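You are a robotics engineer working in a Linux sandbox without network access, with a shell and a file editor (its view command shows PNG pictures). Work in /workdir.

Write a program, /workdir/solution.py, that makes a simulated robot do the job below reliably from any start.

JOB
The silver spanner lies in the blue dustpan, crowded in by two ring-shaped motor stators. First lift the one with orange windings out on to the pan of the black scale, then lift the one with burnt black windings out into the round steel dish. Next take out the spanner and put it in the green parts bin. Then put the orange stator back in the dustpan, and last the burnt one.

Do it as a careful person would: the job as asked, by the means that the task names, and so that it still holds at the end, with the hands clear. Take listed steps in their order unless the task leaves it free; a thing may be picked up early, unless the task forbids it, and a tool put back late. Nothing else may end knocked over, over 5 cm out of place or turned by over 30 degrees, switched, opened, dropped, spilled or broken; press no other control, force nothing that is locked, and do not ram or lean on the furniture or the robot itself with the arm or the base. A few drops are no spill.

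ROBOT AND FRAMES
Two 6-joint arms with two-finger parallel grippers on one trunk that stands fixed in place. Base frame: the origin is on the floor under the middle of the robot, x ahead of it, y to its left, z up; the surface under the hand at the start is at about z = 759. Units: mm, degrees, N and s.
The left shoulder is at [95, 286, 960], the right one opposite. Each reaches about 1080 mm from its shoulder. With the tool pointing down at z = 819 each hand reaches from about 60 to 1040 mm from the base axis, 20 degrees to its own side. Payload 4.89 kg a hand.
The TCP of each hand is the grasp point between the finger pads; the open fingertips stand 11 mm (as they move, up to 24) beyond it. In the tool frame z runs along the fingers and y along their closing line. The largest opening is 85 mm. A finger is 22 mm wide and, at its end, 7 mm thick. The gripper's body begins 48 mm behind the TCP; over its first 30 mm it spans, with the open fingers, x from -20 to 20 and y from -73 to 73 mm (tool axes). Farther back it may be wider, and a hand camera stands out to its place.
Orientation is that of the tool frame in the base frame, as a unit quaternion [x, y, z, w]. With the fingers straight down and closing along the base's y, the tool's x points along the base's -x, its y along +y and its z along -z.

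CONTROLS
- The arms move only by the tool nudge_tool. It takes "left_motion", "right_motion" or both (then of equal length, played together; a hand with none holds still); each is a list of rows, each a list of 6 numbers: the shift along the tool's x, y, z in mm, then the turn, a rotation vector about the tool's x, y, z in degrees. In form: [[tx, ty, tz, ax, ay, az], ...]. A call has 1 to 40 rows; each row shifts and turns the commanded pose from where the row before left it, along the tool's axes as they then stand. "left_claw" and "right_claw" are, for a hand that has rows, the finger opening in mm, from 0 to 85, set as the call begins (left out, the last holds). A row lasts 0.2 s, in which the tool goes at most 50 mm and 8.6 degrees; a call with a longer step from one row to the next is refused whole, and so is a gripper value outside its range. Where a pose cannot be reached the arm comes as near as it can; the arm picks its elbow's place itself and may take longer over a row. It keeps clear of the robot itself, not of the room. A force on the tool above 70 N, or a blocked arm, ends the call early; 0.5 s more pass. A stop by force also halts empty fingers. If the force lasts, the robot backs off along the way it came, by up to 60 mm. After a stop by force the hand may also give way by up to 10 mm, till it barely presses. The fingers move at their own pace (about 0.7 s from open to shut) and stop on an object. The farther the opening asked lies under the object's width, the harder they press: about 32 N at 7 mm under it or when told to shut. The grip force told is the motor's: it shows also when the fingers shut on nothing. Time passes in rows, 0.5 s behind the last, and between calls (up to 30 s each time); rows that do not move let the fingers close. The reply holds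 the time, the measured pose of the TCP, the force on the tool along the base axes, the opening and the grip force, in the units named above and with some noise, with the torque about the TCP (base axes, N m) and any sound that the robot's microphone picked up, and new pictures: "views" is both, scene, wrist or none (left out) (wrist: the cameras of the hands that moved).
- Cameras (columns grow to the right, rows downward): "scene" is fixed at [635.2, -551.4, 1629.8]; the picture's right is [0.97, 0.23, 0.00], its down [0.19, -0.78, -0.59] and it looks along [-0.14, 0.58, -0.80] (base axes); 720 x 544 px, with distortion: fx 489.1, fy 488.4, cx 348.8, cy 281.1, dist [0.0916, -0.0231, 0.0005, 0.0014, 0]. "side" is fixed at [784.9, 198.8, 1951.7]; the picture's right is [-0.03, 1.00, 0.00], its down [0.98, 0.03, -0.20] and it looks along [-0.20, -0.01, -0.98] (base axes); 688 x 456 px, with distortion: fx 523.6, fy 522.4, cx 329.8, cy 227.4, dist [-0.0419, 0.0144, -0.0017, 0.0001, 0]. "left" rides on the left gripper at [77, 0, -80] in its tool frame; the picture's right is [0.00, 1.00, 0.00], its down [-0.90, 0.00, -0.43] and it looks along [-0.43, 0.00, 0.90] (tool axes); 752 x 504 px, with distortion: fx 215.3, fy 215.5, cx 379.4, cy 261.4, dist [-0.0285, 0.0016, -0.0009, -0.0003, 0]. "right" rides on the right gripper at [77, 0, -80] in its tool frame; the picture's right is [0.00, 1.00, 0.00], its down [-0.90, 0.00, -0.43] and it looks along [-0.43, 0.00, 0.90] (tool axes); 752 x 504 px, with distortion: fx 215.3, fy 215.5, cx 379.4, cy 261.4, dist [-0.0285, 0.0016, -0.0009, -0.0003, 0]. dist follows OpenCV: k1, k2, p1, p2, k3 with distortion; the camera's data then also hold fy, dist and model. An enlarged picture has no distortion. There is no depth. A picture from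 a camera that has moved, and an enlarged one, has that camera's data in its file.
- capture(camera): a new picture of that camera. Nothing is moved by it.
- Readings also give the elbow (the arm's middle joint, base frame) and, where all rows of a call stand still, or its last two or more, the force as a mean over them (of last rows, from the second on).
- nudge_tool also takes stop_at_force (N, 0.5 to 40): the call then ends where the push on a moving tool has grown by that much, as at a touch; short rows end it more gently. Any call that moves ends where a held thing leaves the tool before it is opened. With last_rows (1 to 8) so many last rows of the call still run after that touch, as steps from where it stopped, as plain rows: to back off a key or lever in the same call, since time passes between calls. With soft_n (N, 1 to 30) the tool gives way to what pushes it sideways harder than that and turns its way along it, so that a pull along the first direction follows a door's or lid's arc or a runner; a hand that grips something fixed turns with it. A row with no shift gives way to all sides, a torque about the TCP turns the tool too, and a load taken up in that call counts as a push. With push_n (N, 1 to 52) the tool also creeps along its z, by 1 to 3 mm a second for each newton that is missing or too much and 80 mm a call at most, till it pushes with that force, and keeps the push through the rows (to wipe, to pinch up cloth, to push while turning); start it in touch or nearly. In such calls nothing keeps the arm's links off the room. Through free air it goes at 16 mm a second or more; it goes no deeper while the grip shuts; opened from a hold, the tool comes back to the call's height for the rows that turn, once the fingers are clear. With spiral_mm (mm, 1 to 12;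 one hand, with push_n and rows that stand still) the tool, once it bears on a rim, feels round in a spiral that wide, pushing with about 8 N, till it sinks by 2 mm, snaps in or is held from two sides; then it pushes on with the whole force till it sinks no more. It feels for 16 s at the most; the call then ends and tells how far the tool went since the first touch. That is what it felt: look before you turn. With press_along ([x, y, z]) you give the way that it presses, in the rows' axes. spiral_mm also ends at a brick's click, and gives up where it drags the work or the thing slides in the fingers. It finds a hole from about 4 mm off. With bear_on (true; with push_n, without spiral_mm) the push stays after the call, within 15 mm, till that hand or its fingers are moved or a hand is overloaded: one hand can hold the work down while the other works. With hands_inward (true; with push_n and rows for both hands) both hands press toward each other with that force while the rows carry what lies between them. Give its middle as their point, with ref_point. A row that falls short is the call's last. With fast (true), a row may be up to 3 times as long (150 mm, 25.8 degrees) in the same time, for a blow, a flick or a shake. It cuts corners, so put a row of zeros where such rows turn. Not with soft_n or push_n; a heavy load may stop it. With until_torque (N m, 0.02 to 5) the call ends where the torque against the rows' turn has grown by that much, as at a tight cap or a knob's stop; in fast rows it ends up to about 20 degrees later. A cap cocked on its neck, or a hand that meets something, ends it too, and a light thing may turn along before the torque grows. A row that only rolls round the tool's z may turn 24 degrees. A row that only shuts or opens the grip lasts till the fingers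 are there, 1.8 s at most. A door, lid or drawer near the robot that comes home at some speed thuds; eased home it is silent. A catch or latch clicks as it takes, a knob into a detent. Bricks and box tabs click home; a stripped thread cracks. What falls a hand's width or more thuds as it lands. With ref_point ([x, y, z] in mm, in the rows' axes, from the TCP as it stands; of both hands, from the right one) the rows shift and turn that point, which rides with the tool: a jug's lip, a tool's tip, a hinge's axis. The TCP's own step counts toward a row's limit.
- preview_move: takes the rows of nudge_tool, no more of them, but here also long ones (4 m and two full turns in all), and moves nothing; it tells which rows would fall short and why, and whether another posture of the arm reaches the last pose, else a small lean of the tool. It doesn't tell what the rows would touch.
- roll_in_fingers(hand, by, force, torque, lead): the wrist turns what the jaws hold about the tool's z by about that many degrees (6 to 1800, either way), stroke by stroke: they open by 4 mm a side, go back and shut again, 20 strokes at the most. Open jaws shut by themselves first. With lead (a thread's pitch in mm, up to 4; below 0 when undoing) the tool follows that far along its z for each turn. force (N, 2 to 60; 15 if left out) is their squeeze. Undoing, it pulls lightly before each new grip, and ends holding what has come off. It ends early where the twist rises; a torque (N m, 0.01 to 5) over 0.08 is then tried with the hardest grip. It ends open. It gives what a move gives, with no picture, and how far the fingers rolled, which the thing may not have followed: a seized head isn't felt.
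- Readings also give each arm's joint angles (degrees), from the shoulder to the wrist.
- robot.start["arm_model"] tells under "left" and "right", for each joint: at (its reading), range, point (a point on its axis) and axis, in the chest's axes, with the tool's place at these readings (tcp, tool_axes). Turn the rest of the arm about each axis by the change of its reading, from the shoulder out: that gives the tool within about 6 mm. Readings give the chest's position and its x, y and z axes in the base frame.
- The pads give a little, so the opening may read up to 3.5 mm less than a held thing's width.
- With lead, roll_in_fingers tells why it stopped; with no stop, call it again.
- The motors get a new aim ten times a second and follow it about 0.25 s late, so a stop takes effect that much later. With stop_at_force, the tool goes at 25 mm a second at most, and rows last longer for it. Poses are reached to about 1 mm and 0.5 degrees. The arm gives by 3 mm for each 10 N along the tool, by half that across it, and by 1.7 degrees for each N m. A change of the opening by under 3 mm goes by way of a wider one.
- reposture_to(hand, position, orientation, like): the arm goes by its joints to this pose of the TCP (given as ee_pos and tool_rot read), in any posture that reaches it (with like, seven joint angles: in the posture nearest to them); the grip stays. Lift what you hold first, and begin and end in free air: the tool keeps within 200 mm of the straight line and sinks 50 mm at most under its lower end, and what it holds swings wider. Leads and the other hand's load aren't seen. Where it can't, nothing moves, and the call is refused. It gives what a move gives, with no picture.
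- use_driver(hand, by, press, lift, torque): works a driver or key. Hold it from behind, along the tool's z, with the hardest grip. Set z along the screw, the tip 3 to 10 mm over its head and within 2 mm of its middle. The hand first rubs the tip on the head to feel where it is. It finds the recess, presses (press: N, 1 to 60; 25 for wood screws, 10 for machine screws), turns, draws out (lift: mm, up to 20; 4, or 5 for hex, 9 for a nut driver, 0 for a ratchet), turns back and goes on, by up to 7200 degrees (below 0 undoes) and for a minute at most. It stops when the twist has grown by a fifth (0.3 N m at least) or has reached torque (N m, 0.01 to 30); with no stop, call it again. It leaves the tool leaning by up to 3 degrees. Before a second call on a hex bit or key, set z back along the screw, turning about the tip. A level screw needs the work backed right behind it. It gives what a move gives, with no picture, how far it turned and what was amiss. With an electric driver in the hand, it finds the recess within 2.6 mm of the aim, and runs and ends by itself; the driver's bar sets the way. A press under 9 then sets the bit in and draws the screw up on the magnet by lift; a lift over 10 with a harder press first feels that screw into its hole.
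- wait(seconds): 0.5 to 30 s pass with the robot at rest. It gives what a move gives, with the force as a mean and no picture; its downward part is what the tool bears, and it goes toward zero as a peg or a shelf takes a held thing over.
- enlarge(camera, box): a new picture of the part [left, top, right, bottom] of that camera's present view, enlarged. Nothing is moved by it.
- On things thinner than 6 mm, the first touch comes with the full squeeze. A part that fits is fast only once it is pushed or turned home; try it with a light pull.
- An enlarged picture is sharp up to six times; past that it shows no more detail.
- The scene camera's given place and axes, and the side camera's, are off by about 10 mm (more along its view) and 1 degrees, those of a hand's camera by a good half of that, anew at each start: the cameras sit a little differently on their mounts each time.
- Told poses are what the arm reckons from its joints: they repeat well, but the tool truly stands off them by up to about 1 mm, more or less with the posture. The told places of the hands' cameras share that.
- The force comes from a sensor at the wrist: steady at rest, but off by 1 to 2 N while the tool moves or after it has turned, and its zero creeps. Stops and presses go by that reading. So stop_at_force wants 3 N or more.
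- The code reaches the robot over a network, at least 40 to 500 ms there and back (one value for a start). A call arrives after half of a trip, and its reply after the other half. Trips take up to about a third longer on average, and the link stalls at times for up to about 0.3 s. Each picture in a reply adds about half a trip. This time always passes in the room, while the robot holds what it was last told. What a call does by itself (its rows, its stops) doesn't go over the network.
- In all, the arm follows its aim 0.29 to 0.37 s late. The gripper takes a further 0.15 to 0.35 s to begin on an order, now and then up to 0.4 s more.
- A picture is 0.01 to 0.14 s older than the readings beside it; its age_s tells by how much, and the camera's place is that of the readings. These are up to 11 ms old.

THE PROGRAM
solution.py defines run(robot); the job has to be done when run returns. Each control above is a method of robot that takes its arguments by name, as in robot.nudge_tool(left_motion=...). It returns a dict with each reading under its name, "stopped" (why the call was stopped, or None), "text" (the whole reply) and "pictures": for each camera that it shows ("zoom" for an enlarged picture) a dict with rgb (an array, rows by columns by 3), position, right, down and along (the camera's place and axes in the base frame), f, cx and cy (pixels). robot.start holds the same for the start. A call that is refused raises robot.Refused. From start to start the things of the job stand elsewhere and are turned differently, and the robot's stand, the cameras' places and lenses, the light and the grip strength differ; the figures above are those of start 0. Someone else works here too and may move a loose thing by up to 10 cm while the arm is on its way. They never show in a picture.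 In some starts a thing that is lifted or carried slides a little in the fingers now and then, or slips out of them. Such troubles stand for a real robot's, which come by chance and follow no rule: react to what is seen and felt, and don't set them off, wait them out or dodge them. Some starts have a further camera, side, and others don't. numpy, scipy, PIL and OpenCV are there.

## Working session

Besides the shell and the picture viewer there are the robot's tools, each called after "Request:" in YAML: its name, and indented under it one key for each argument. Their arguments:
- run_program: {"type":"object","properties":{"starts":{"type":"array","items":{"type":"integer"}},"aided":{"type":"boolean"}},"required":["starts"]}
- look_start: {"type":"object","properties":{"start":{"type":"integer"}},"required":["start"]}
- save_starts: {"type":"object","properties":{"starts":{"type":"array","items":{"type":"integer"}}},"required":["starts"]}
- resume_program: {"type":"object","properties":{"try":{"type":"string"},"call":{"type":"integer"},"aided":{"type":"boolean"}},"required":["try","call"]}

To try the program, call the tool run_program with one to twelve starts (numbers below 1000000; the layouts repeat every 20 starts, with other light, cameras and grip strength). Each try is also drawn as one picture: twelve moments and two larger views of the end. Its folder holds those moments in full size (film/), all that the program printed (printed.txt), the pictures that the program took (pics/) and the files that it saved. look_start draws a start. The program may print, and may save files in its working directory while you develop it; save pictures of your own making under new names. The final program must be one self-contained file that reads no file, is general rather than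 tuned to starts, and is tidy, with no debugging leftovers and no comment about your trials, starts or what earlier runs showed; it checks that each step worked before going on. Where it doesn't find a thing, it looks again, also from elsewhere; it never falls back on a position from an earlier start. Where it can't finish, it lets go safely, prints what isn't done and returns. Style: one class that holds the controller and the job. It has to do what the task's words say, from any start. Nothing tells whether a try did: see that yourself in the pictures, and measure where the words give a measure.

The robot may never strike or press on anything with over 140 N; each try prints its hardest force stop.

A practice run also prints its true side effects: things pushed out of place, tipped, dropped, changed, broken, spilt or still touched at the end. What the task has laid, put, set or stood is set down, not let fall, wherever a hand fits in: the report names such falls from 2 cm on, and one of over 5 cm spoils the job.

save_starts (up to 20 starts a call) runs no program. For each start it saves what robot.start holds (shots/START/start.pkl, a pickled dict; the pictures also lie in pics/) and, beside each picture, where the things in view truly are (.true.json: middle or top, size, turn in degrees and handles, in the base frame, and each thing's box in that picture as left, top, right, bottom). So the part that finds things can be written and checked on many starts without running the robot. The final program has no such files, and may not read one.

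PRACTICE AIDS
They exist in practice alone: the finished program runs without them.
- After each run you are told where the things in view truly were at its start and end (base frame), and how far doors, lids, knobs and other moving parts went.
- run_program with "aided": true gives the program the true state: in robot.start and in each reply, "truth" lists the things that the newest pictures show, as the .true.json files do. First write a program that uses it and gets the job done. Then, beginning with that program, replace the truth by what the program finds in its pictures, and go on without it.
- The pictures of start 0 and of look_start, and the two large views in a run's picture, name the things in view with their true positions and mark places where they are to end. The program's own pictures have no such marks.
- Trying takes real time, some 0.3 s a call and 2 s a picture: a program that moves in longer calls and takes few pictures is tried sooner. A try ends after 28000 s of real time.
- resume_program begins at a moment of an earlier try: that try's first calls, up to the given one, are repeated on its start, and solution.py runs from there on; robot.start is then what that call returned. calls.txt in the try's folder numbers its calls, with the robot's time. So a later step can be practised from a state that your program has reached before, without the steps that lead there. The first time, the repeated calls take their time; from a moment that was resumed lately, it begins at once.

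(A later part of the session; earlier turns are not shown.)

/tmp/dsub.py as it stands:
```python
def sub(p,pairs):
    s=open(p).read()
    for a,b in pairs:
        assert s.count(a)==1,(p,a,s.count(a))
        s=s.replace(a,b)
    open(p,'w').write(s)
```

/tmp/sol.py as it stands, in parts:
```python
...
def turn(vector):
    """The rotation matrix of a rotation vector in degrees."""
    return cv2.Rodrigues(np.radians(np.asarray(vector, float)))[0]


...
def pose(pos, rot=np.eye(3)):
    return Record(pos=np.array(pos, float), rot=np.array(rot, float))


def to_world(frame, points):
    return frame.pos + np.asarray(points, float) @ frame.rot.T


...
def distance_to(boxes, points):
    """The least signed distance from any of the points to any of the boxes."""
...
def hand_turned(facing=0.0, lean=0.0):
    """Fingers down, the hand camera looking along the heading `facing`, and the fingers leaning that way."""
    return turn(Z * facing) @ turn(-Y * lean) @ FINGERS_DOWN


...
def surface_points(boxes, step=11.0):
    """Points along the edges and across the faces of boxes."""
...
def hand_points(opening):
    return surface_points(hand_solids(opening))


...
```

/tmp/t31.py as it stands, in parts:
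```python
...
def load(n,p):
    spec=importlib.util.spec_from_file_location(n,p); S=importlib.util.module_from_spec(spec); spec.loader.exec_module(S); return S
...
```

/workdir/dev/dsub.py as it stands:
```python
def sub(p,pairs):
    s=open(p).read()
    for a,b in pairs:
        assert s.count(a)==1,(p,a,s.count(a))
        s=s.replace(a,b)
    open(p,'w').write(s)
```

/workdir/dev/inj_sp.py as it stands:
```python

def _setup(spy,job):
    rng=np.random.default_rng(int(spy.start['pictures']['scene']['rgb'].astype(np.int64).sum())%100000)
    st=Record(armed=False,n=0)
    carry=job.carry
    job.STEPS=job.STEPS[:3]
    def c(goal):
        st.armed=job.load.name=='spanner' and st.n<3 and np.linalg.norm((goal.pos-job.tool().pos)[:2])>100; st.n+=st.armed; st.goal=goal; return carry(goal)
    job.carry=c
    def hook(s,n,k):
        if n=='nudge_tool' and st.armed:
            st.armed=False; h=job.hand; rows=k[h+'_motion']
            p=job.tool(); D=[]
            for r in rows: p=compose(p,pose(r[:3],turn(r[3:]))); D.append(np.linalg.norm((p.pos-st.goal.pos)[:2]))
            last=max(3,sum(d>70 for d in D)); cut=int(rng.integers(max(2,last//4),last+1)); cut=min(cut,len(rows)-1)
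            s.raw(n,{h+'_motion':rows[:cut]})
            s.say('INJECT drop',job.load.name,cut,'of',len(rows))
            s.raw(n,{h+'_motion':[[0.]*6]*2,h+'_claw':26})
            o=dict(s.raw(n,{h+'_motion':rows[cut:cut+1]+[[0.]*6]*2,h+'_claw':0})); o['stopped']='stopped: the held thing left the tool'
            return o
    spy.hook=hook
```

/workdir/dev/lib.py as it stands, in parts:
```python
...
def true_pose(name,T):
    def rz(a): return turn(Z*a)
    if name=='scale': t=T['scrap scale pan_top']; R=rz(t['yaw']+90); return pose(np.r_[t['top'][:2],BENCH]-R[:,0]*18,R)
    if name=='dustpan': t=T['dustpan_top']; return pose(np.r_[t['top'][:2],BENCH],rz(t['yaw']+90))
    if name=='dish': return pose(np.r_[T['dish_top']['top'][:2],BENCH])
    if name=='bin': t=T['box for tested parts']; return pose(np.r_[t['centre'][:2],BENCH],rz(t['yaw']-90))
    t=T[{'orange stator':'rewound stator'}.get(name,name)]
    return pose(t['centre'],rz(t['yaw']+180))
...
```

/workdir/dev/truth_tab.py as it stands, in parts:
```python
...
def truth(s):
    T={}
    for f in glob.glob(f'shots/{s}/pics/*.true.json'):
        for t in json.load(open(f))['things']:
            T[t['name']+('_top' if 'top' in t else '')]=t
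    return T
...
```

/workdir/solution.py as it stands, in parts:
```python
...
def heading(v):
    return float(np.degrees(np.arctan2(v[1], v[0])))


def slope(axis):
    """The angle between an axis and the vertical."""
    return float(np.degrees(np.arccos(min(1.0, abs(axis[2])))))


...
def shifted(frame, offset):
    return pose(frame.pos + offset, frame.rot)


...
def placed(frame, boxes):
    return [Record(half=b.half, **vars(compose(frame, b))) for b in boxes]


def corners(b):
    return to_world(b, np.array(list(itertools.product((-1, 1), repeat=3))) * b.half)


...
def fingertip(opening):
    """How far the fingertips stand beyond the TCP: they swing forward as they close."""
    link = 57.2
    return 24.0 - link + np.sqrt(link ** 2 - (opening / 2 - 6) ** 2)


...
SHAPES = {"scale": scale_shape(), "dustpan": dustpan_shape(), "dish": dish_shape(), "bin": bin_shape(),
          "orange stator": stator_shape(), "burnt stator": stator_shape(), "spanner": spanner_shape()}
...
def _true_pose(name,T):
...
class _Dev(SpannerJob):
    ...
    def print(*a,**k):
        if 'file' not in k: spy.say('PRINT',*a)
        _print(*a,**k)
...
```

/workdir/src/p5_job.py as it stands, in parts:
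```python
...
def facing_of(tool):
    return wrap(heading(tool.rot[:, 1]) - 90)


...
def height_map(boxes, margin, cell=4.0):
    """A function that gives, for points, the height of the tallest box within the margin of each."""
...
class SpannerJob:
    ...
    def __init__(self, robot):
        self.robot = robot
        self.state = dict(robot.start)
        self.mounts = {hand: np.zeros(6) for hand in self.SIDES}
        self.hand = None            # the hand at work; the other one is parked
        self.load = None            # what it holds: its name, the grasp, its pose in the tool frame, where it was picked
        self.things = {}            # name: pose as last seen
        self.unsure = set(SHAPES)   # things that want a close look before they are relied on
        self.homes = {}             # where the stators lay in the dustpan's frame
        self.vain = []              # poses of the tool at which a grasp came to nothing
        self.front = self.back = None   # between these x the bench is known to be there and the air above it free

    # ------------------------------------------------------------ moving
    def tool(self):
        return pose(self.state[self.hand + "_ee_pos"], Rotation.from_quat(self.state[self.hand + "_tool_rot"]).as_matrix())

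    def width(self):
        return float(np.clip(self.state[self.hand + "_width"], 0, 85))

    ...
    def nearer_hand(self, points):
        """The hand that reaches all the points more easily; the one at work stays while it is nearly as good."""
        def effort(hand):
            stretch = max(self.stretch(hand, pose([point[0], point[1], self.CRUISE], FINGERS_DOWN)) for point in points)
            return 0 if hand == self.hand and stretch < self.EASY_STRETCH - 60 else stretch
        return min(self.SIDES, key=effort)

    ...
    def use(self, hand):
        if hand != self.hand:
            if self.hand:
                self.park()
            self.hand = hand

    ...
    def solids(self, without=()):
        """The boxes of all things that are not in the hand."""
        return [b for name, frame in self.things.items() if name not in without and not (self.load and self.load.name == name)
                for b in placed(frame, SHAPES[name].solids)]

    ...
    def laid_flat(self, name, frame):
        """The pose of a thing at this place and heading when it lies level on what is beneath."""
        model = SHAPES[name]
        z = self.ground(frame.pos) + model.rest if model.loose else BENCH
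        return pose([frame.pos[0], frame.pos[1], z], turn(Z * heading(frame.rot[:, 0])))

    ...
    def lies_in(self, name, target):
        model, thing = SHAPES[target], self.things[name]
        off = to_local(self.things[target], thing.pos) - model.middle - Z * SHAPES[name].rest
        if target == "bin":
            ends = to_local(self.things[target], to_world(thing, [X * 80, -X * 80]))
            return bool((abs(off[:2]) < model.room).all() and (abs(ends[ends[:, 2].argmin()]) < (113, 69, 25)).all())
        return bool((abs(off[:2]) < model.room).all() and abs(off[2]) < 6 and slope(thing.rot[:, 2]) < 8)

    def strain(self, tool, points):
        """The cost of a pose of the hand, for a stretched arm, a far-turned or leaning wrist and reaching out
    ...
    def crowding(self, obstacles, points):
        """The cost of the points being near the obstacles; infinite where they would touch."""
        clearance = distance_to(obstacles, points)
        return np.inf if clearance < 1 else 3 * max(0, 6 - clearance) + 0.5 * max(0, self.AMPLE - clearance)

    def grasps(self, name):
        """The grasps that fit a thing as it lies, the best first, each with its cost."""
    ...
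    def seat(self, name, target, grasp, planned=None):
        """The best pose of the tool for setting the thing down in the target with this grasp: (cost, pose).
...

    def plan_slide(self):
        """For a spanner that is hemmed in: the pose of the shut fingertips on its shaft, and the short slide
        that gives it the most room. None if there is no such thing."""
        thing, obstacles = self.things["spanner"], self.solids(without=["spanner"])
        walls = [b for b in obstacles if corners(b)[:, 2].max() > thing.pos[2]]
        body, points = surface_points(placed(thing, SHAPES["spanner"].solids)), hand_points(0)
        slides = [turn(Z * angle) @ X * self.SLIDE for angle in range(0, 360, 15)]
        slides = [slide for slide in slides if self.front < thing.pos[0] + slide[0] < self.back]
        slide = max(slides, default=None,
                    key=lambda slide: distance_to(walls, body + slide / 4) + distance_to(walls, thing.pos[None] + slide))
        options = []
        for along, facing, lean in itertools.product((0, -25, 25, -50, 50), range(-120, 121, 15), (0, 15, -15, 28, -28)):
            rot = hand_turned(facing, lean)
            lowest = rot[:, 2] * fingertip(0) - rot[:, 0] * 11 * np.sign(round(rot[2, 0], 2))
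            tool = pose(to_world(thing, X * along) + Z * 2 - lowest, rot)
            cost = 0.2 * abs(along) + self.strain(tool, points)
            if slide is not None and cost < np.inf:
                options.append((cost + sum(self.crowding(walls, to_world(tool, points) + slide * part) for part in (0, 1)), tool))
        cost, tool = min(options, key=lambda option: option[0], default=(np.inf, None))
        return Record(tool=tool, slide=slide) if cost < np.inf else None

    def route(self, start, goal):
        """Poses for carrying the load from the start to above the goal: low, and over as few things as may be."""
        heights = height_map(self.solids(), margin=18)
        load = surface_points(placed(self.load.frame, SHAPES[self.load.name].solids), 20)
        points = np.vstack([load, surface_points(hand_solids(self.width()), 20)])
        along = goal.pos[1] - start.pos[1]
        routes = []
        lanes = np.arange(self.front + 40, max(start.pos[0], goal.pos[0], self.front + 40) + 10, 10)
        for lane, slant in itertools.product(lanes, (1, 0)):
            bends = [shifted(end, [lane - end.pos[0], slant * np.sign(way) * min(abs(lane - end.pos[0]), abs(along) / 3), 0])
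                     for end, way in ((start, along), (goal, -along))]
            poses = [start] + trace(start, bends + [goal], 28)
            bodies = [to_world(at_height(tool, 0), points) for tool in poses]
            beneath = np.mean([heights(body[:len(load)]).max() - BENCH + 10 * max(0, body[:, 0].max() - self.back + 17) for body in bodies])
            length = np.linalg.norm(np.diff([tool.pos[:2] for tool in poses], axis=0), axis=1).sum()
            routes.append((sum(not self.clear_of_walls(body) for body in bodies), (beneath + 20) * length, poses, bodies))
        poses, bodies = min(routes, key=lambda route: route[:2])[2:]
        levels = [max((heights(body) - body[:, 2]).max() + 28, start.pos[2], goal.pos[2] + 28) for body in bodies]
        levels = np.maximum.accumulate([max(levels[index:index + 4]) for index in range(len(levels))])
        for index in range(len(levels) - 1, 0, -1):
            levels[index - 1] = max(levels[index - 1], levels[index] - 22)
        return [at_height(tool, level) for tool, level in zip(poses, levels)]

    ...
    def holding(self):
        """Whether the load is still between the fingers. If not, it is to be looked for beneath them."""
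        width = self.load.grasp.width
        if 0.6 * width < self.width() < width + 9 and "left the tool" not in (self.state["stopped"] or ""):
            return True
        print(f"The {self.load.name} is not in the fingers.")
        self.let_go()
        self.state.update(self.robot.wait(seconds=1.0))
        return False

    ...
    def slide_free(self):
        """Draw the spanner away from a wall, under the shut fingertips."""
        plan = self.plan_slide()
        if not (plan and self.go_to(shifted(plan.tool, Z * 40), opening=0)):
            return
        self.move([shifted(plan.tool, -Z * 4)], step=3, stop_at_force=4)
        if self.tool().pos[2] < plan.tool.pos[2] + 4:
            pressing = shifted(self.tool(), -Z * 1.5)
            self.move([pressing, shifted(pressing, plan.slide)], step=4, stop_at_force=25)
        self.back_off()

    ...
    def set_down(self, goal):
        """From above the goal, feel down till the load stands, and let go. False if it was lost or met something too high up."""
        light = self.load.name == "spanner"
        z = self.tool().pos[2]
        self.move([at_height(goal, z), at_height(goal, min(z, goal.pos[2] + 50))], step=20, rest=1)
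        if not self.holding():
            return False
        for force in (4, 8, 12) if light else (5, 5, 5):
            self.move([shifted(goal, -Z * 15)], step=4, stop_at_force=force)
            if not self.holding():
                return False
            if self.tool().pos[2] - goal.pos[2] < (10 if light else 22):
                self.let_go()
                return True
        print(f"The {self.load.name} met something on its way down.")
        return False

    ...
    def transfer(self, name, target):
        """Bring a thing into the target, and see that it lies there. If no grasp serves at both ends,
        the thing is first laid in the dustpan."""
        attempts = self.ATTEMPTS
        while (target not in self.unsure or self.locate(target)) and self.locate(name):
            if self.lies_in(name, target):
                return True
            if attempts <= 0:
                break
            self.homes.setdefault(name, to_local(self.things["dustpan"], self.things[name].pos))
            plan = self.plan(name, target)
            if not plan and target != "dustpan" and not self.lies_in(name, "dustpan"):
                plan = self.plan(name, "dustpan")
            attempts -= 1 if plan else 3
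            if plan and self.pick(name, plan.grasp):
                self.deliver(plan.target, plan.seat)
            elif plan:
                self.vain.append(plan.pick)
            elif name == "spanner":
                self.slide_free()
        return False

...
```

View /workdir/view/ends_150_158.png

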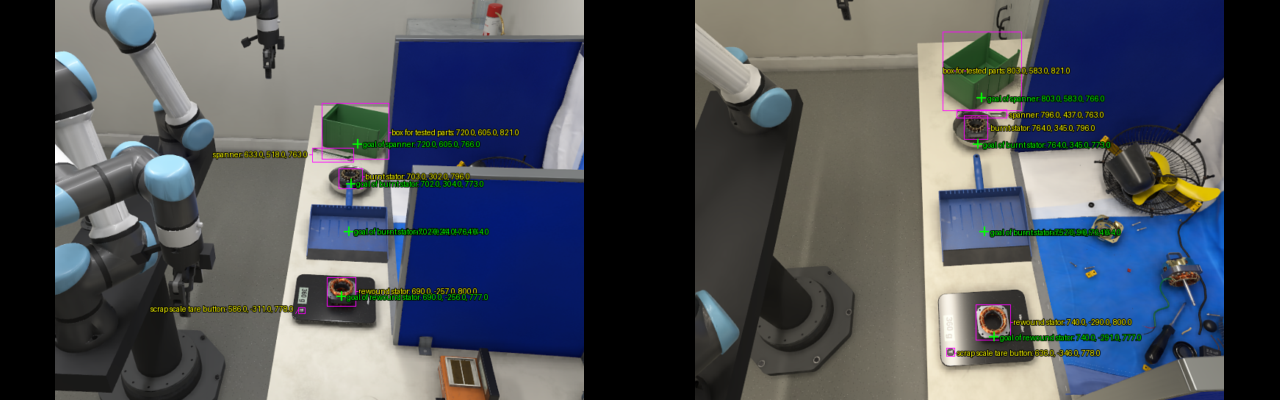

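```bash
cd /workdir && python - <<'EOF'
import sys; sys.path.insert(0,'dev')
from dsub import sub
sub('src/p5_job.py',[
('''        self.vain = []              # poses of the tool at which a grasp came to nothing
''','''        self.vain = []              # poses of the tool at which a grasp came to nothing
        self.fallen = set()         # things that slipped out of the fingers and have not been set down since
'''),
('''        """Poses for carrying the load from the start to above the goal: low, and over as few things as may be."""
        heights = height_map(self.solids(), margin=18)
''','''        """Poses for carrying the load from the start to above the goal: low, and over as few things as may be.
        A load that is gripped off its middle may swing down between the fingers, so it is carried higher."""
        lever = (start.rot @ (self.load.frame.pos - Z * fingertip(self.width()))) @ np.cross(start.rot[:, 1], Z)
        headroom = 28 + 3 * max(0, abs(lever) - 10)
        heights = height_map(self.solids(), margin=18)
'''),
('''        levels = [max((heights(body) - body[:, 2]).max() + 28, start.pos[2], goal.pos[2] + 28) for body in bodies]
''','''        levels = [max((heights(body) - body[:, 2]).max() + headroom, start.pos[2], goal.pos[2] + headroom) for body in bodies]
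'''),
('''        print(f"The {self.load.name} is not in the fingers.")
''','''        print(f"The {self.load.name} is not in the fingers.")
        self.fallen.add(self.load.name)
'''),
('''        plan = self.plan_slide()
''','''        self.use(self.nearer_hand([self.things["spanner"].pos]))
        plan = self.plan_slide()
'''),
('''            if self.tool().pos[2] - goal.pos[2] < (10 if light else 22):
''','''            if self.tool().pos[2] - goal.pos[2] < (10 if light else 22):
                self.fallen.discard(self.load.name)
'''),
('''        """Bring a thing into the target, and see that it lies there. If no grasp serves at both ends,
        the thing is first laid in the dustpan."""
''','''        """Bring a thing into the target, and see that it lies there. If no grasp serves at both ends, the thing
        is first laid in the dustpan. What has only fallen into the target is taken up and set down properly."""
'''),
('''            if self.lies_in(name, target):
                return True
            if attempts <= 0:
                break
''','''            there = self.lies_in(name, target)
            if there and name not in self.fallen or attempts <= 0:
                return there
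'''),
('''            if not plan and target != "dustpan" and not self.lies_in(name, "dustpan"):
''','''            if not (plan or there or target == "dustpan" or self.lies_in(name, "dustpan")):
'''),
])
EOF
dev/build.sh dev dev/inj_sp.py
cat > /tmp/t32.py <<'EOF'
# plan a slide offline for the spanner poses at which it was left
import sys,pickle,os,importlib.util
os.chdir('/tmp')
spec=importlib.util.spec_from_file_location('S','/workdir/solution.py'); S=importlib.util.module_from_spec(spec); spec.loader.exec_module(S)
import numpy as np
for d in sys.argv[1:]:
    log=pickle.load(open(d+'/log.pkl','rb')); T={}
    for n,k,o in log:
        for t in o.get('truth') or []: T[t['name']+('_top' if 'top' in t else '')]=t
    R=S.Record(start=log[0][2]); j=S.SpannerJob(R); j.hand='left'
    j.things={n:S._true_pose(n,T) for n in S.SHAPES}
    j.things['spanner'].pos[2]+=1.3
    o=np.vstack([S.corners(b) for b in S.placed(j.things['dustpan'],S.SHAPES['dustpan'].solids)]); j.front,j.back=o[:,0].min(),o[:,0].max()-8
    for it in range(4):
        g=j.grasps('spanner'); ok=[(round(c,1),np.round(x.pos)) for c,x in g if j.seat('spanner','bin',x)[1]][:2]
        print(d[-3:],np.round(j.things['spanner'].pos),'grasps',len(g),'with bin seat',ok)
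        if ok: break
        p=j.plan_slide()
        if not p: print('  no slide'); break
        print('  slide',np.round(p.slide),'at',np.round(p.tool.pos),round(S.facing_of(p.tool)),round(S.slope(p.tool.rot[:,2])))
        j.things['spanner']=S.shifted(j.things['spanner'],p.slide)
EOF
python /tmp/t32.py /workdir/runs/015_start15{0,8,6}
```

```text
1297 solution.py
150 [633. 518. 764.] grasps 0 with bin seat []
  slide [ -9. -34.   0.] at [632. 517. 792.] 45 28
150 [624. 484. 764.] grasps 39 with bin seat [(1.7, array([-3., -0., 18.])), (2.8, array([ 2., -0., 20.]))]
158 [796. 437. 764.] grasps 0 with bin seat []
  no slide
156 [669. 517. 768.] grasps 0 with bin seat []
  slide [18. 30.  0.] at [663. 541. 794.] 30 0
156 [686. 547. 768.] grasps 6 with bin seat [(20.7, array([ 9.,  0., 18.])), (21.2, array([ 9.,  0., 18.]))]
```

```bash
cd /workdir && cat >> /tmp/t32.py <<'EOF'
import itertools
X,Z=S.X,S.Z
thing=j.things['spanner']; obstacles=j.solids(without=['spanner']); walls=[b for b in obstacles if S.corners(b)[:,2].max()>thing.pos[2]]
body=S.surface_points(S.placed(thing,S.SHAPES['spanner'].solids)); points=S.hand_points(0)
for a in range(0,360,15):
    sl=S.turn(Z*a)@X*35
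    print(a, round(S.distance_to(walls,body+sl/4),1), round(S.distance_to(walls,body+sl),1), round(S.distance_to(walls,thing.pos[None]+sl),1), j.front<thing.pos[0]+sl[0]<j.back)
best=[]
for along,facing,lean in itertools.product((0,-25,25,-50,50,-72,72),range(-120,121,15),(0,15,-15,28,-28)):
    rot=S.hand_turned(facing,lean); lowest=rot[:,2]*S.fingertip(0)-rot[:,0]*11*np.sign(round(rot[2,0],2))
    tool=S.pose(S.to_world(thing,X*along)+Z*2-lowest,rot)
    if j.strain(tool,points)<np.inf: best.append((round(S.distance_to(walls,S.to_world(tool,points)),1),along,facing,lean))
print(sorted(best)[::-1][:12])
EOF
python /tmp/t32.py /workdir/runs/015_start158
```

```text
158 [796. 437. 764.] grasps 0 with bin seat []
  no slide
0 3.0 -1.5 41.2 True
15 1.1 -3.3 47.9 True
30 -1.0 -1.8 39.3 True
45 -3.2 -2.2 30.2 True
60 -2.7 -3.0 21.2 True
75 -1.7 -3.0 13.0 True
90 -0.2 -3.1 6.2 True
105 1.7 -2.3 1.1 True
120 3.9 -1.8 -1.8 True
135 4.1 -1.2 -2.3 True
150 4.4 -1.9 -2.5 True
165 5.4 -1.0 4.0 True
180 6.9 6.0 13.0 True
195 8.8 2.7 10.0 True
210 10.3 -4.2 1.7 True
225 8.8 -4.3 -4.5 True
240 7.7 -2.1 -1.3 True
255 7.2 -5.0 0.1 True
270 7.3 -4.6 -3.4 True
285 7.5 -4.7 -1.1 True
300 7.9 -4.6 6.2 True
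315 7.8 -4.4 15.0 True
330 6.2 -3.9 24.1 True
345 4.6 1.3 32.9 True
[(11.0, -72, 30, 28), (8.3, -72, 15, 28), (4.8, -72, 45, 28), (1.9, -72, 90, 28), (1.9, -72, -90, -28), (1.2, -72, 60, 28), (1.2, -72, -120, -28), (0.7, -72, -105, -15), (0.7, -72, -120, -15), (0.4, 0, -90, -15), (-0.5, -72, 75, 15), (-0.5, -72, 60, 15)]
```

```bash
cd /workdir && python - <<'EOF'
import re
p='src/p5_job.py'; s=open(p).read()
a=s.index('    def plan_slide(self):'); b=s.index('    def route(self')
s=s[:a]+'''    def plan_slide(self):
        """For a spanner that is hemmed in: the pose of the shut fingertips on top of it, and the short slide
        that gives it the most room. None if there is no such thing."""
        thing = self.things["spanner"]
        walls = [b for b in self.solids(without=["spanner"]) if corners(b)[:, 2].max() > thing.pos[2]]
        body, points = surface_points(placed(thing, SHAPES["spanner"].solids)), hand_points(0)

        def cost_of(tool):
            cost = self.strain(tool, points)
            return cost + self.crowding(walls, to_world(tool, points)) if cost < np.inf else cost

        def room_after(slide):
            return (distance_to(walls, body + slide / 4) + distance_to(walls, body + slide)
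                    + 0.3 * distance_to(walls, thing.pos[None] + slide) - 0.05 * slide[0])

        presses = []
        for along, facing, lean in itertools.product((0, -25, 25, -50, 50, -72, 72), range(-120, 121, 15), (0, 15, -15, 28, -28)):
            rot = hand_turned(facing, lean)
            lowest = rot[:, 2] * fingertip(0) - rot[:, 0] * 11 * np.sign(round(rot[2, 0], 2))
            tool = pose(to_world(thing, X * along) + Z * 2 - lowest, rot)
            presses.append((0.3 * abs(along) + cost_of(tool), tool))
        slides = [turn(Z * angle) @ X * self.SLIDE for angle in range(0, 360, 15)]
        slides = [slide for slide in slides if self.front < thing.pos[0] + slide[0] < self.back]
        for slide in sorted(slides, key=room_after, reverse=True)[:6]:
            options = [(cost + cost_of(shifted(tool, slide)), tool) for cost, tool in presses if cost < np.inf]
            cost, tool = min(options, key=lambda option: option[0], default=(np.inf, None))
            if cost < np.inf:
                return Record(tool=tool, slide=slide)
        return None

'''+s[b:]
open(p,'w').write(s)
EOF
dev/build.sh dev dev/inj_sp.py
ls shots | head -30; cat /tmp/t29.py | head -40
cat > /tmp/t33.py <<'EOF'
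# offline: from where can a dropped spanner be recovered?
import sys,pickle,os,importlib.util,glob,json,time
os.chdir('/tmp')
spec=importlib.util.spec_from_file_location('S','/workdir/solution.py'); S=importlib.util.module_from_spec(spec); spec.loader.exec_module(S)
import numpy as np
X,Y,Z=S.X,S.Y,S.Z
for n in map(int,sys.argv[1:]):
    rng=np.random.default_rng(n)
    start=pickle.load(open(f'/workdir/shots/{n}/start.pkl','rb')); T={}
    for f in glob.glob(f'/workdir/shots/{n}/pics/*.true.json'):
        d=json.load(open(f)); d=d if isinstance(d,list) else d.get('things',d.get('truth'))
        for t in d: T[t['name']+('_top' if 'top' in t else '')]=t
    j=S.SpannerJob(S.Record(start=start)); j.things={k:S._true_pose(k,T) for k in S.SHAPES}
    if any(v is None for v in j.things.values()): print(n,'incomplete'); continue
    for a,b in j.STEPS[:2]: j.things[a]=S.pose(S.to_world(j.things[b],S.SHAPES[b].middle+Z*23.4))
    o=np.vstack([S.corners(b) for b in S.placed(j.things['dustpan'],S.SHAPES['dustpan'].solids)]); j.front,j.back=o[:,0].min(),o[:,0].max()-8
    j.homes['spanner']=np.zeros(3); res=[]
    while len(res)<8:
        y=rng.uniform(j.things['dustpan'].pos[1],j.things['bin'].pos[1]+40); x=rng.uniform(j.front+10,j.back-50)
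        f=j.laid_flat('spanner',S.pose([x,y,0],S.turn(Z*rng.uniform(0,360))))
        ob=j.solids(without=['spanner'])
        if S.distance_to(ob,S.surface_points(S.placed(f,S.SHAPES['spanner'].solids)))<0.5: continue
        j.things['spanner']=f; way=''; where='bin' if j.lies_in('spanner','bin') else 'pan' if j.lies_in('spanner','dustpan') else 'bench'
        for it in range(4):
            j.hand=None; j.hand=j.nearer_hand([j.things['spanner'].pos,j.things['bin'].pos]); g=j.grasps('spanner')
            hit=next((x for c,x in g[:10] if j.seat('spanner','bin',x)[1]),None)
            if hit: way+=f'G{abs(hit.pos[0]):.0f}'; break
            if where=='bench':
                hit=next((x for c,x in g[:4] if j.seat('spanner','dustpan',x)[1]),None)
                if hit: way+=f'D{abs(hit.pos[0]):.0f}'; break
            p=j.plan_slide() if it<3 else None
            if not p: way+='FAIL'; break
            way+='s'; j.things['spanner']=S.shifted(j.things['spanner'],p.slide)
        res.append(f'{where}:{way}'+(f'@{np.round(f.pos[:2])},{S.heading(f.rot[:,0]):.0f}' if 'FAIL' in way else ''))
    print(n,*res,flush=True)
EOF
python /tmp/t32.py /workdir/runs/015_start15{0,8,6} 2>&1 | head -14
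```

```text
1306 solution.py
0
1
10
11
12
13
14
15
16
17
18
19
2
3
4
5
6
7
8
9
import sys; sys.path.insert(0,'dev')
from lib import *
class R:
    def preview_move(s,**k): return {'text':''}
for s in map(int,sys.argv[1:]):
    r=R(); r.start=pickle.load(open(f'shots/{s}/start.pkl','rb')); T=truth(s); j=SpannerJob(r); j.park=lambda:None
    j.things={n:true_pose(n,T) for n in SHAPES}; c=j.things['dustpan'].pos; j.front,j.back=c[0]-123,c[0]+115
    out=[]
    for n,t in j.STEPS:
        j.homes.setdefault(n,to_local(j.things['dustpan'],j.things[n].pos)); t0=time.time()
        g=j.plan(n,t)
        if not g: out.append('NONE'); break
        g=g.grasp; p=compose(j.things[n],g); cost,q=j.seat(n,t,g); t1=time.time()
        j.state[j.hand+'_width']=g.width; j.load=Record(name=n,grasp=g,frame=relative(p,j.things[n]))
        P=j.route(p,q); W=np.array([w.pos for w in P]); bad=sum(not j.clear_of_walls(to_world(w,hand_points(g.width))) for w in P)
        j.things[n]=compose(q,j.load.frame); j.load=None
        off=to_local(j.things[t],j.things[n].pos)
        out.append(f"{j.hand[0]} {facing_of(p):.0f}/{slope(p.rot[:,2]):.0f}>{facing_of(q):.0f} ({off[0]:.0f},{off[1]:.0f}) c{cost:.0f} ln{W[len(W)//2,0]-c[0]:.0f}"+(f' BAD{bad}' if bad else ''))
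        if n=='spanner':
            sp=np.r_[j.things[n].pos[:2],BENCH+25]; vis=[]
            for a in(-45,45):
                v=j.vantage(sp,0,a); eye=to_world(v,[77,0,-80]); pts=to_world(j.things[n],SHAPES[n].edges[:,:3])
                vis.append(f'{v.pos[0]-sp[0]:.0f}/{slope(v.rot[:,2]):.0f}:{1-hidden_by(j.solids(without=[n]),eye,pts).mean():.2f}')
            out[-1]+=' vis '+' '.join(vis)
    print(s,' | '.join(out))
150 [633. 518. 764.] grasps 0 with bin seat []
  slide [-18. -30.   0.] at [632. 517. 792.] 45 28
150 [616. 488. 764.] grasps 40 with bin seat [(1.8, array([-3., -0., 18.])), (2.9, array([ 2., -0., 20.]))]
158 [796. 437. 764.] grasps 0 with bin seat []
  slide [-35.   0.   0.] at [723. 444. 792.] 30 28
158 [761. 437. 764.] grasps 1 with bin seat []
  slide [-35.   0.   0.] at [710. 442. 792.] 15 28
158 [726. 437. 764.] grasps 9 with bin seat [(14.1, array([-48.,  -0.,  18.]))]
156 [669. 517. 768.] grasps 0 with bin seat []
  slide [ 9. 34.  0.] at [665. 515. 796.] 30 15
156 [678. 551. 768.] grasps 4 with bin seat [(23.7, array([14., -0., 20.])), (24.2, array([14.,  0., 20.]))]
0 17.3 5.0 44.3 True
15 19.5 8.9 41.1 True
30 21.7 8.1 40.2 True
```

```bash
cd /workdir && python - <<'EOF'
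s=open('/tmp/t33.py').read()
a=s.index("    for f in glob.glob"); b=s.index("    j=S.SpannerJob")
s=s[:a]+"    T=lib.truth(n)\n"+s[b:]
s=s.replace("os.chdir('/tmp')","os.chdir('/workdir'); sys.path.insert(0,'dev'); import lib").replace("S._true_pose(k,T)","lib.true_pose(k,T)")
open('/tmp/t33.py','w').write(s)
EOF
time (OMP_NUM_THREADS=1 timeout 560 python /tmp/t33.py 0 1 2 3 4 5 6 7 8 9 > /tmp/a.txt 2>&1 & OMP_NUM_THREADS=1 timeout 560 python /tmp/t33.py 10 11 12 13 14 15 16 17 18 19 > /tmp/b.txt 2>&1; wait); cat /tmp/a.txt /tmp/b.txt
```

```text
0 bench:G3 pan:G3 bench:G3 bench:G3 bin:G2 bench:G3 pan:G3 bench:sG30
1 pan:G3 bin:FAIL@[668. 588.],-165 bench:G3 pan:G3 pan:G3 bench:G25 bench:G2 bench:G25
2 bench:G27 bench:G17 bench:G42 bench:D57 bench:G2 bench:G33 bench:D63 bench:G53
3 bench:sG3 bench:G52 bench:G3 bench:G19 bin:G58 bin:G58 bench:sssFAIL@[758. 345.],-172 bench:G25
4 bench:D58 bench:G3 bench:G22 bench:G3 bench:G3 bench:D52 bench:G3 bench:FAIL@[649. 433.],115
5 bench:G3 bench:G3 bench:G3 bench:G19 bench:G3 bench:G32 bench:G8 bench:sG48
6 bench:sG8 bin:sssFAIL@[588. 733.],-38 bin:G14 bench:ssG63 bench:G58 bench:sG14 bin:sG9 bench:G3
7 bench:G48 pan:G3 bench:G3 bench:G3 bench:G3 bench:G3 bin:sG2 bench:sssFAIL@[659. 610.],-143
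8 bin:FAIL@[744. 562.],141 bench:G3 bench:G3 pan:G3 bench:D58 bench:G3 bench:sG3 bench:G9
9 bench:G3 bench:G3 bench:G3 bench:G3 bench:sssFAIL@[785. 419.],133 bench:G3 bench:G3 bench:G3
10 bench:sG2 bench:G8 bench:G3 bench:G3 bench:G42 bench:G3 bench:G3 bench:sssFAIL@[640. 623.],164
11 bench:G27 bench:G3 bench:G32 bench:G58 bench:G8 bench:G3 bench:G3 bench:G3
12 bench:FAIL@[708. 278.],29 bench:sssG57 bench:G33 bench:G53 bench:G53 bench:G8 bench:G3 bench:G3
13 bench:G13 bench:G3 bench:G3 bin:G58 bench:sG2 bench:sG13 bench:sG3 bench:G58
14 bench:sssFAIL@[640. 231.],144 bench:G15 bench:G3 bench:sG57 bench:G58 bench:G3 bench:G32 bench:G4
15 bench:G3 bin:G32 bench:G20 bench:G53 bench:G3 bench:sssG33 bench:G53 bin:G3
16 bench:G27 bin:ssG2 bench:G58 pan:G3 bench:G3 bench:G20 bin:sG3 bin:G19
17 bench:G3 bench:sssFAIL@[739. 403.],150 bench:G2 bench:G22 pan:G3 bench:G8 bench:G28 bin:G2
18 bench:G27 bench:D52 bin:G10 bench:G3 bench:sG3 bench:D38 bench:G3 bench:G3
19 bench:G27 pan:G3 pan:G3 bench:sG48 pan:G3 bin:G15 bin:G2 bin:G8
real	2m37.220s
user	4m58.390s
sys	0m0.199s
```

Request:
run_program:
  starts: [147,150,156,158,252,255,263,269]
  aided: true

```text
start 147: the program ran to its end; ended at 421 s after 188 calls; force stops 0; side effects: none; picture: runs/016_start147/film.png
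truly, at the start (base frame, mm): rewound stator middle [802.0, 104.0, 786.0], turned -90.0 degrees; scrap scale pan top [740.0, -196.0, 777.0], turned -90.0 degrees; burnt stator middle [702.0, 104.0, 786.0], turned -90.0 degrees; dish top [774.0, 420.0, 773.0], turned -177.0 degrees; spanner middle [752.0, 94.0, 768.0], turned -90.0 degrees; box for tested parts middle [721.0, 666.0, 821.0], turned -67.0 degrees; dustpan top [752.0, 104.0, 764.0], turned -90.0 degrees; steel parts dish middle [774.0, 420.0, 780.0], turned -177.0 degrees
truly, at the end (base frame, mm): rewound stator middle [739.0, -194.0, 800.0], turned -180.0 degrees; scrap scale pan top [740.0, -196.0, 777.0], turned -90.0 degrees; burnt stator middle [772.0, 423.0, 796.0], turned -90.0 degrees; dish top [774.0, 420.0, 773.0], turned -177.0 degrees; spanner middle [722.0, 668.0, 767.0], turned -156.0 degrees; box for tested parts middle [720.0, 668.0, 821.0], turned -67.0 degrees; dustpan top [752.0, 104.0, 764.0], turned -90.0 degrees
truly, parts that move: left front guard clip turns from 0 (shut) to 90 (open) degrees: 90 at the start, 90 to 90 on the way, 90 at the end; scrap scale tare button slides from 0 (shut) to 2 (open) mm: -0 at the start, -0 to -0 on the way, -0 at the end; meter switch turns from 0 (shut) to 90 (open) degrees: 0 at the start, 0 to 0 on the way, 0 at the end; press ram slides from 0 (shut) to 44 (open) mm: -0 at the start, -0 to -0 on the way, -0 at the end
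Done: the orange stator to the scale.
Done: the burnt stator to the dish.
The spanner is not in the fingers.
The spanner is not in the fingers.
No hand fits round the spanner as it lies and takes it to the bin.
No hand fits round the spanner as it lies and takes it to the dustpan.
The spanner is not in the fingers.
Done: the spanner to the bin.

start 150: the program ran to its end; ended at 447 s after 210 calls; force stops 0; side effects: none; picture: runs/016_start150/film.png
truly, at the start (base frame, mm): rewound stator middle [752.0, 44.0, 786.0], turned -90.0 degrees; scrap scale pan top [690.0, -256.0, 777.0], turned -90.0 degrees; burnt stator middle [652.0, 44.0, 786.0], turned -90.0 degrees; dish top [702.0, 304.0, 773.0], turned -90.0 degrees; spanner middle [702.0, 34.0, 768.0], turned -90.0 degrees; box for tested parts middle [720.0, 605.0, 821.0], turned 68.0 degrees; dustpan top [702.0, 44.0, 764.0], turned -90.0 degrees; steel parts dish middle [702.0, 304.0, 780.0], turned -90.0 degrees; dustpan middle [702.0, 82.0, 791.0], turned -90.0 degrees; scrap scale middle [672.0, -256.0, 768.0], turned -90.0 degrees; scrap scale tare button middle [586.0, -311.0, 778.0], slid to -0.0 (shut 0.0, open 2.0)
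truly, at the end (base frame, mm): rewound stator middle [690.0, -257.0, 800.0], turned -91.0 degrees; scrap scale pan top [690.0, -256.0, 777.0], turned -90.0 degrees; burnt stator middle [701.0, 303.0, 796.0], turned -46.0 degrees; dish top [702.0, 304.0, 773.0], turned -90.0 degrees; spanner middle [718.0, 606.0, 767.0], turned 157.0 degrees; box for tested parts middle [720.0, 605.0, 821.0], turned 68.0 degrees; dustpan top [702.0, 43.0, 764.0], turned -90.0 degrees; scrap scale tare button middle [586.0, -311.0, 778.0], slid to -0.0 (shut 0.0, open 2.0)
truly, parts that move: scrap scale tare button slides from 0 (shut) to 2 (open) mm: -0 at the start, -0 to -0 on the way, -0 at the end; left front guard clip turns from 0 (shut) to 90 (open) degrees: 90 at the start, 90 to 90 on the way, 90 at the end; meter switch turns from 0 (shut) to 90 (open) degrees: 0 at the start, 0 to 0 on the way, 0 at the end; press ram slides from 0 (shut) to 44 (open) mm: -0 at the start, -0 to -0 on the way, -0 at the end
Done: the orange stator to the scale.
Done: the burnt stator to the dish.
The spanner is not in the fingers.
No hand fits round the spanner as it lies and takes it to the bin.
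No hand fits round the spanner as it lies and takes it to the dustpan.
No hand fits round the spanner as it lies and takes it to the bin.
The spanner is not in the fingers.
No hand fits round the spanner as it lies and takes it to the bin.
No hand fits round the spanner as it lies and takes it to the dustpan.
The spanner is not in the fingers.
Done: the spanner to the bin.

start 156: the program ran to its end; ended at 377 s after 189 calls; force stops 0; side effects: none; picture: runs/016_start156/film.png
truly, at the start (base frame, mm): rewound stator middle [802.0, 64.0, 786.0], turned -90.0 degrees; scrap scale pan top [740.0, -236.0, 777.0], turned -90.0 degrees; burnt stator middle [702.0, 64.0, 786.0], turned -90.0 degrees; dish top [752.0, 324.0, 773.0], turned -90.0 degrees; spanner middle [752.0, 54.0, 768.0], turned -90.0 degrees; box for tested parts middle [684.0, 555.0, 821.0], turned -152.0 degrees; dustpan top [752.0, 64.0, 764.0], turned -90.0 degrees; scrap scale tare button middle [636.0, -291.0, 778.0], slid to -0.0 (shut 0.0, open 2.0); steel parts dish middle [752.0, 324.0, 780.0], turned -90.0 degrees; scrap scale middle [722.0, -236.0, 768.0], turned -90.0 degrees
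truly, at the end (base frame, mm): rewound stator middle [740.0, -233.0, 800.0], turned -89.0 degrees; scrap scale pan top [740.0, -236.0, 777.0], turned -90.0 degrees; burnt stator middle [751.0, 323.0, 796.0], turned -180.0 degrees; dish top [752.0, 324.0, 773.0], turned -90.0 degrees; spanner middle [685.0, 554.0, 767.0], turned -61.0 degrees; box for tested parts middle [684.0, 555.0, 821.0], turned -152.0 degrees; dustpan top [752.0, 64.0, 764.0], turned -90.0 degrees
truly, parts that move: scrap scale tare button slides from 0 (shut) to 2 (open) mm: -0 at the start, -0 to -0 on the way, -0 at the end; left front guard clip turns from 0 (shut) to 90 (open) degrees: 90 at the start, 90 to 90 on the way, 90 at the end; meter switch turns from 0 (shut) to 90 (open) degrees: 0 at the start, 0 to 0 on the way, 0 at the end; press ram slides from 0 (shut) to 44 (open) mm: -0 at the start, -0 to -0 on the way, -0 at the end
Done: the orange stator to the scale.
Done: the burnt stator to the dish.
The spanner is not in the fingers.
The spanner is not in the fingers.
The spanner is not in the fingers.
Done: the spanner to the bin.

start 158: the program ran to its end; ended at 1137 s after 259 calls; force stops 0; side effects: spanner was dropped, not set down; spanner was let fall 15 cm into its place; picture: runs/016_start158/film.png
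truly, at the start (base frame, mm): rewound stator middle [802.0, 9.0, 786.0], turned -90.0 degrees; scrap scale pan top [740.0, -291.0, 777.0], turned -90.0 degrees; burnt stator middle [702.0, 9.0, 786.0], turned -90.0 degrees; dish top [764.0, 345.0, 773.0], turned -79.0 degrees; spanner middle [752.0, -1.0, 768.0], turned -90.0 degrees; box for tested parts middle [803.0, 583.0, 821.0], turned 131.0 degrees; dustpan top [752.0, 9.0, 764.0], turned -90.0 degrees; steel parts dish middle [764.0, 345.0, 780.0], turned -79.0 degrees
truly, at the end (base frame, mm): rewound stator middle [740.0, -290.0, 800.0], turned -90.0 degrees; scrap scale pan top [740.0, -291.0, 777.0], turned -90.0 degrees; burnt stator middle [764.0, 345.0, 796.0], turned -90.0 degrees; dish top [764.0, 345.0, 773.0], turned -79.0 degrees; spanner middle [789.0, 463.0, 771.0], turned -149.0 degrees; box for tested parts middle [803.0, 583.0, 821.0], turned 131.0 degrees; dustpan top [752.0, 9.0, 764.0], turned -90.0 degrees; scrap scale tare button middle [636.0, -346.0, 778.0], slid to -0.0 (shut 0.0, open 2.0)
truly, parts that move: scrap scale tare button slides from 0 (shut) to 2 (open) mm: -0 at the start, -0 to -0 on the way, -0 at the end; left front guard clip turns from 0 (shut) to 90 (open) degrees: 90 at the start, 90 to 90 on the way, 90 at the end; meter switch turns from 0 (shut) to 90 (open) degrees: 0 at the start, 0 to 0 on the way, 0 at the end; press ram slides from 0 (shut) to 44 (open) mm: -0 at the start, -0 to -0 on the way, -0 at the end; press lever turns from 0 (shut) to 115 (open) degrees: -0 at the start, -0 to -0 on the way, -0 at the end
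Done: the orange stator to the scale.
Done: the burnt stator to the dish.
The spanner is not in the fingers.
The spanner is nowhere to be seen.
Not done: the spanner to the bin.

start 252: the program ran to its end; ended at 346 s after 172 calls; force stops 0; side effects: none; picture: runs/016_start252/film.png
truly, at the start (base frame, mm): rewound stator middle [702.0, -137.0, 786.0], turned -90.0 degrees; scrap scale pan top [640.0, -437.0, 777.0], turned -90.0 degrees; burnt stator middle [602.0, -137.0, 786.0], turned -90.0 degrees; dish top [652.0, 123.0, 773.0], turned -90.0 degrees; spanner middle [652.0, -147.0, 768.0], turned -90.0 degrees; box for tested parts middle [603.0, 382.0, 821.0], turned -124.0 degrees; dustpan top [652.0, -137.0, 764.0], turned -90.0 degrees; scrap scale middle [622.0, -437.0, 768.0], turned -90.0 degrees; scrap scale tare button middle [536.0, -492.0, 778.0], slid to -0.0 (shut 0.0, open 2.0); steel parts dish middle [652.0, 123.0, 780.0], turned -90.0 degrees
truly, at the end (base frame, mm): rewound stator middle [639.0, -437.0, 800.0], turned -90.0 degrees; scrap scale pan top [640.0, -437.0, 777.0], turned -90.0 degrees; burnt stator middle [650.0, 121.0, 796.0], turned -15.0 degrees; dish top [652.0, 123.0, 773.0], turned -90.0 degrees; spanner middle [606.0, 381.0, 767.0], turned -33.0 degrees; box for tested parts middle [603.0, 382.0, 821.0], turned -124.0 degrees; dustpan top [652.0, -137.0, 764.0], turned -90.0 degrees; scrap scale tare button middle [536.0, -492.0, 778.0], slid to -0.0 (shut 0.0, open 2.0); scrap scale middle [622.0, -437.0, 768.0], turned -90.0 degrees
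truly, parts that move: scrap scale tare button slides from 0 (shut) to 2 (open) mm: -0 at the start, -0 to -0 on the way, -0 at the end; meter switch turns from 0 (shut) to 90 (open) degrees: 0 at the start, 0 to 0 on the way, 0 at the end; left front guard clip turns from 0 (shut) to 90 (open) degrees: 90 at the start, 90 to 90 on the way, 90 at the end
Done: the orange stator to the scale.
Done: the burnt stator to the dish.
The spanner is not in the fingers.
The spanner is not in the fingers.
The spanner is not in the fingers.
Done: the spanner to the bin.

start 255: the program ran to its end; ended at 1155 s after 286 calls; force stops 0; side effects: none; picture: runs/016_start255/film.png
truly, at the start (base frame, mm): rewound stator middle [752.0, 83.0, 786.0], turned -90.0 degrees; scrap scale pan top [690.0, -217.0, 777.0], turned -90.0 degrees; burnt stator middle [652.0, 83.0, 786.0], turned -90.0 degrees; dish top [702.0, 343.0, 773.0], turned -90.0 degrees; spanner middle [702.0, 73.0, 768.0], turned -90.0 degrees; box for tested parts middle [665.0, 623.0, 821.0], turned -18.0 degrees; dustpan top [702.0, 83.0, 764.0], turned -90.0 degrees; scrap scale tare button middle [586.0, -272.0, 778.0], slid to -0.0 (shut 0.0, open 2.0); steel parts dish middle [702.0, 343.0, 780.0], turned -90.0 degrees; scrap scale middle [672.0, -217.0, 768.0], turned -90.0 degrees
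truly, at the end (base frame, mm): rewound stator middle [691.0, -214.0, 800.0], turned -89.0 degrees; scrap scale pan top [690.0, -217.0, 777.0], turned -90.0 degrees; burnt stator middle [700.0, 343.0, 796.0], turned -15.0 degrees; dish top [702.0, 343.0, 773.0], turned -90.0 degrees; spanner middle [699.0, 69.0, 776.0], turned -88.0 degrees; box for tested parts middle [665.0, 623.0, 821.0], turned -18.0 degrees; dustpan top [702.0, 83.0, 764.0], turned -90.0 degrees
truly, parts that move: scrap scale tare button slides from 0 (shut) to 2 (open) mm: -0 at the start, -0 to -0 on the way, -0 at the end; left front guard clip turns from 0 (shut) to 90 (open) degrees: 90 at the start, 90 to 90 on the way, 90 at the end; press ram slides from 0 (shut) to 44 (open) mm: -0 at the start, -0 to -0 on the way, -0 at the end; meter switch turns from 0 (shut) to 90 (open) degrees: 0 at the start, 0 to 0 on the way, 0 at the end
Done: the orange stator to the scale.
Done: the burnt stator to the dish.
The spanner is not in the fingers.
The spanner is not in the fingers.
The spanner is nowhere to be seen.
Not done: the spanner to the bin.

start 263: the program ran to its end; ended at 1209 s after 341 calls; force stops 0; side effects: spanner on the floor; picture: runs/016_start263/film.png
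truly, at the start (base frame, mm): rewound stator middle [802.0, -17.0, 786.0], turned -90.0 degrees; scrap scale pan top [740.0, -317.0, 777.0], turned -90.0 degrees; burnt stator middle [702.0, -17.0, 786.0], turned -90.0 degrees; dish top [752.0, 243.0, 773.0], turned -90.0 degrees; spanner middle [752.0, -27.0, 768.0], turned -90.0 degrees; box for tested parts middle [836.0, 484.0, 821.0], turned -59.0 degrees; dustpan top [752.0, -17.0, 764.0], turned -90.0 degrees; scrap scale tare button middle [636.0, -372.0, 778.0], slid to -0.0 (shut 0.0, open 2.0); scrap scale middle [722.0, -317.0, 768.0], turned -90.0 degrees; dustpan middle [752.0, 21.0, 791.0], turned -90.0 degrees
truly, at the end (base frame, mm): rewound stator middle [741.0, -318.0, 800.0], turned -91.0 degrees; scrap scale pan top [740.0, -317.0, 777.0], turned -90.0 degrees; burnt stator middle [755.0, 241.0, 796.0], turned 2.0 degrees; dish top [755.0, 241.0, 773.0], turned -88.0 degrees; spanner middle [-108.0, 271.0, 12.0], turned 179.0 degrees; box for tested parts middle [835.0, 485.0, 821.0], turned -59.0 degrees; dustpan top [753.0, -19.0, 764.0], turned -90.0 degrees; scrap scale tare button middle [636.0, -372.0, 778.0], slid to -0.0 (shut 0.0, open 2.0)
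truly, parts that move: scrap scale tare button slides from 0 (shut) to 2 (open) mm: -0 at the start, -0 to -0 on the way, -0 at the end; left front guard clip turns from 0 (shut) to 90 (open) degrees: 90 at the start, 90 to 90 on the way, 90 at the end; meter switch turns from 0 (shut) to 90 (open) degrees: 0 at the start, 0 to 0 on the way, 0 at the end; press ram slides from 0 (shut) to 44 (open) mm: -0 at the start, -0 to -0 on the way, -0 at the end; press lever turns from 0 (shut) to 115 (open) degrees: -0 at the start, -0 to -0 on the way, -0 at the end
Done: the orange stator to the scale.
Done: the burnt stator to the dish.
The spanner is not in the fingers.
The fingers met something on their way down to the spanner.
The fingers met something on their way down to the spanner.
The fingers met something on their way down to the spanner.
The spanner is not in the fingers.
No hand fits round the spanner as it lies and takes it to the bin.
No hand fits round the spanner as it lies and takes it to the dustpan.
The spanner is not in the fingers.
The spanner is nowhere to be seen.
Not done: the spanner to the bin.

start 269: the program ran to its end; ended at 435 s after 216 calls; force stops 0; side effects: none; picture: runs/016_start269/film.png
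truly, at the start (base frame, mm): rewound stator middle [802.0, 65.0, 786.0], turned -90.0 degrees; scrap scale pan top [740.0, -235.0, 777.0], turned -90.0 degrees; burnt stator middle [702.0, 65.0, 786.0], turned -90.0 degrees; dish top [752.0, 325.0, 773.0], turned -90.0 degrees; spanner middle [752.0, 55.0, 768.0], turned -90.0 degrees; box for tested parts middle [803.0, 606.0, 821.0], turned -144.0 degrees; dustpan top [752.0, 65.0, 764.0], turned -90.0 degrees; steel parts dish middle [752.0, 325.0, 780.0], turned -90.0 degrees
truly, at the end (base frame, mm): rewound stator middle [741.0, -236.0, 800.0], turned -90.0 degrees; scrap scale pan top [740.0, -235.0, 777.0], turned -90.0 degrees; burnt stator middle [752.0, 326.0, 796.0], turned -135.0 degrees; dish top [752.0, 325.0, 773.0], turned -90.0 degrees; spanner middle [786.0, 689.0, 767.0], turned -55.0 degrees; box for tested parts middle [786.0, 689.0, 821.0], turned -144.0 degrees; dustpan top [752.0, 65.0, 764.0], turned -90.0 degrees
truly, parts that move: left front guard clip turns from 0 (shut) to 90 (open) degrees: 90 at the start, 90 to 90 on the way, 90 at the end; scrap scale tare button slides from 0 (shut) to 2 (open) mm: -0 at the start, -0 to -0 on the way, -0 at the end; meter switch turns from 0 (shut) to 90 (open) degrees: 0 at the start, 0 to 0 on the way, 0 at the end; press ram slides from 0 (shut) to 44 (open) mm: -0 at the start, -0 to -0 on the way, -0 at the end
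Done: the orange stator to the scale.
Done: the burnt stator to the dish.
The spanner is not in the fingers.
The spanner is not in the fingers.
The spanner is not in the fingers.
No hand fits round the spanner as it lies and takes it to the bin.
No hand fits round the spanner as it lies and takes it to the dustpan.
Done: the spanner to the bin.
```

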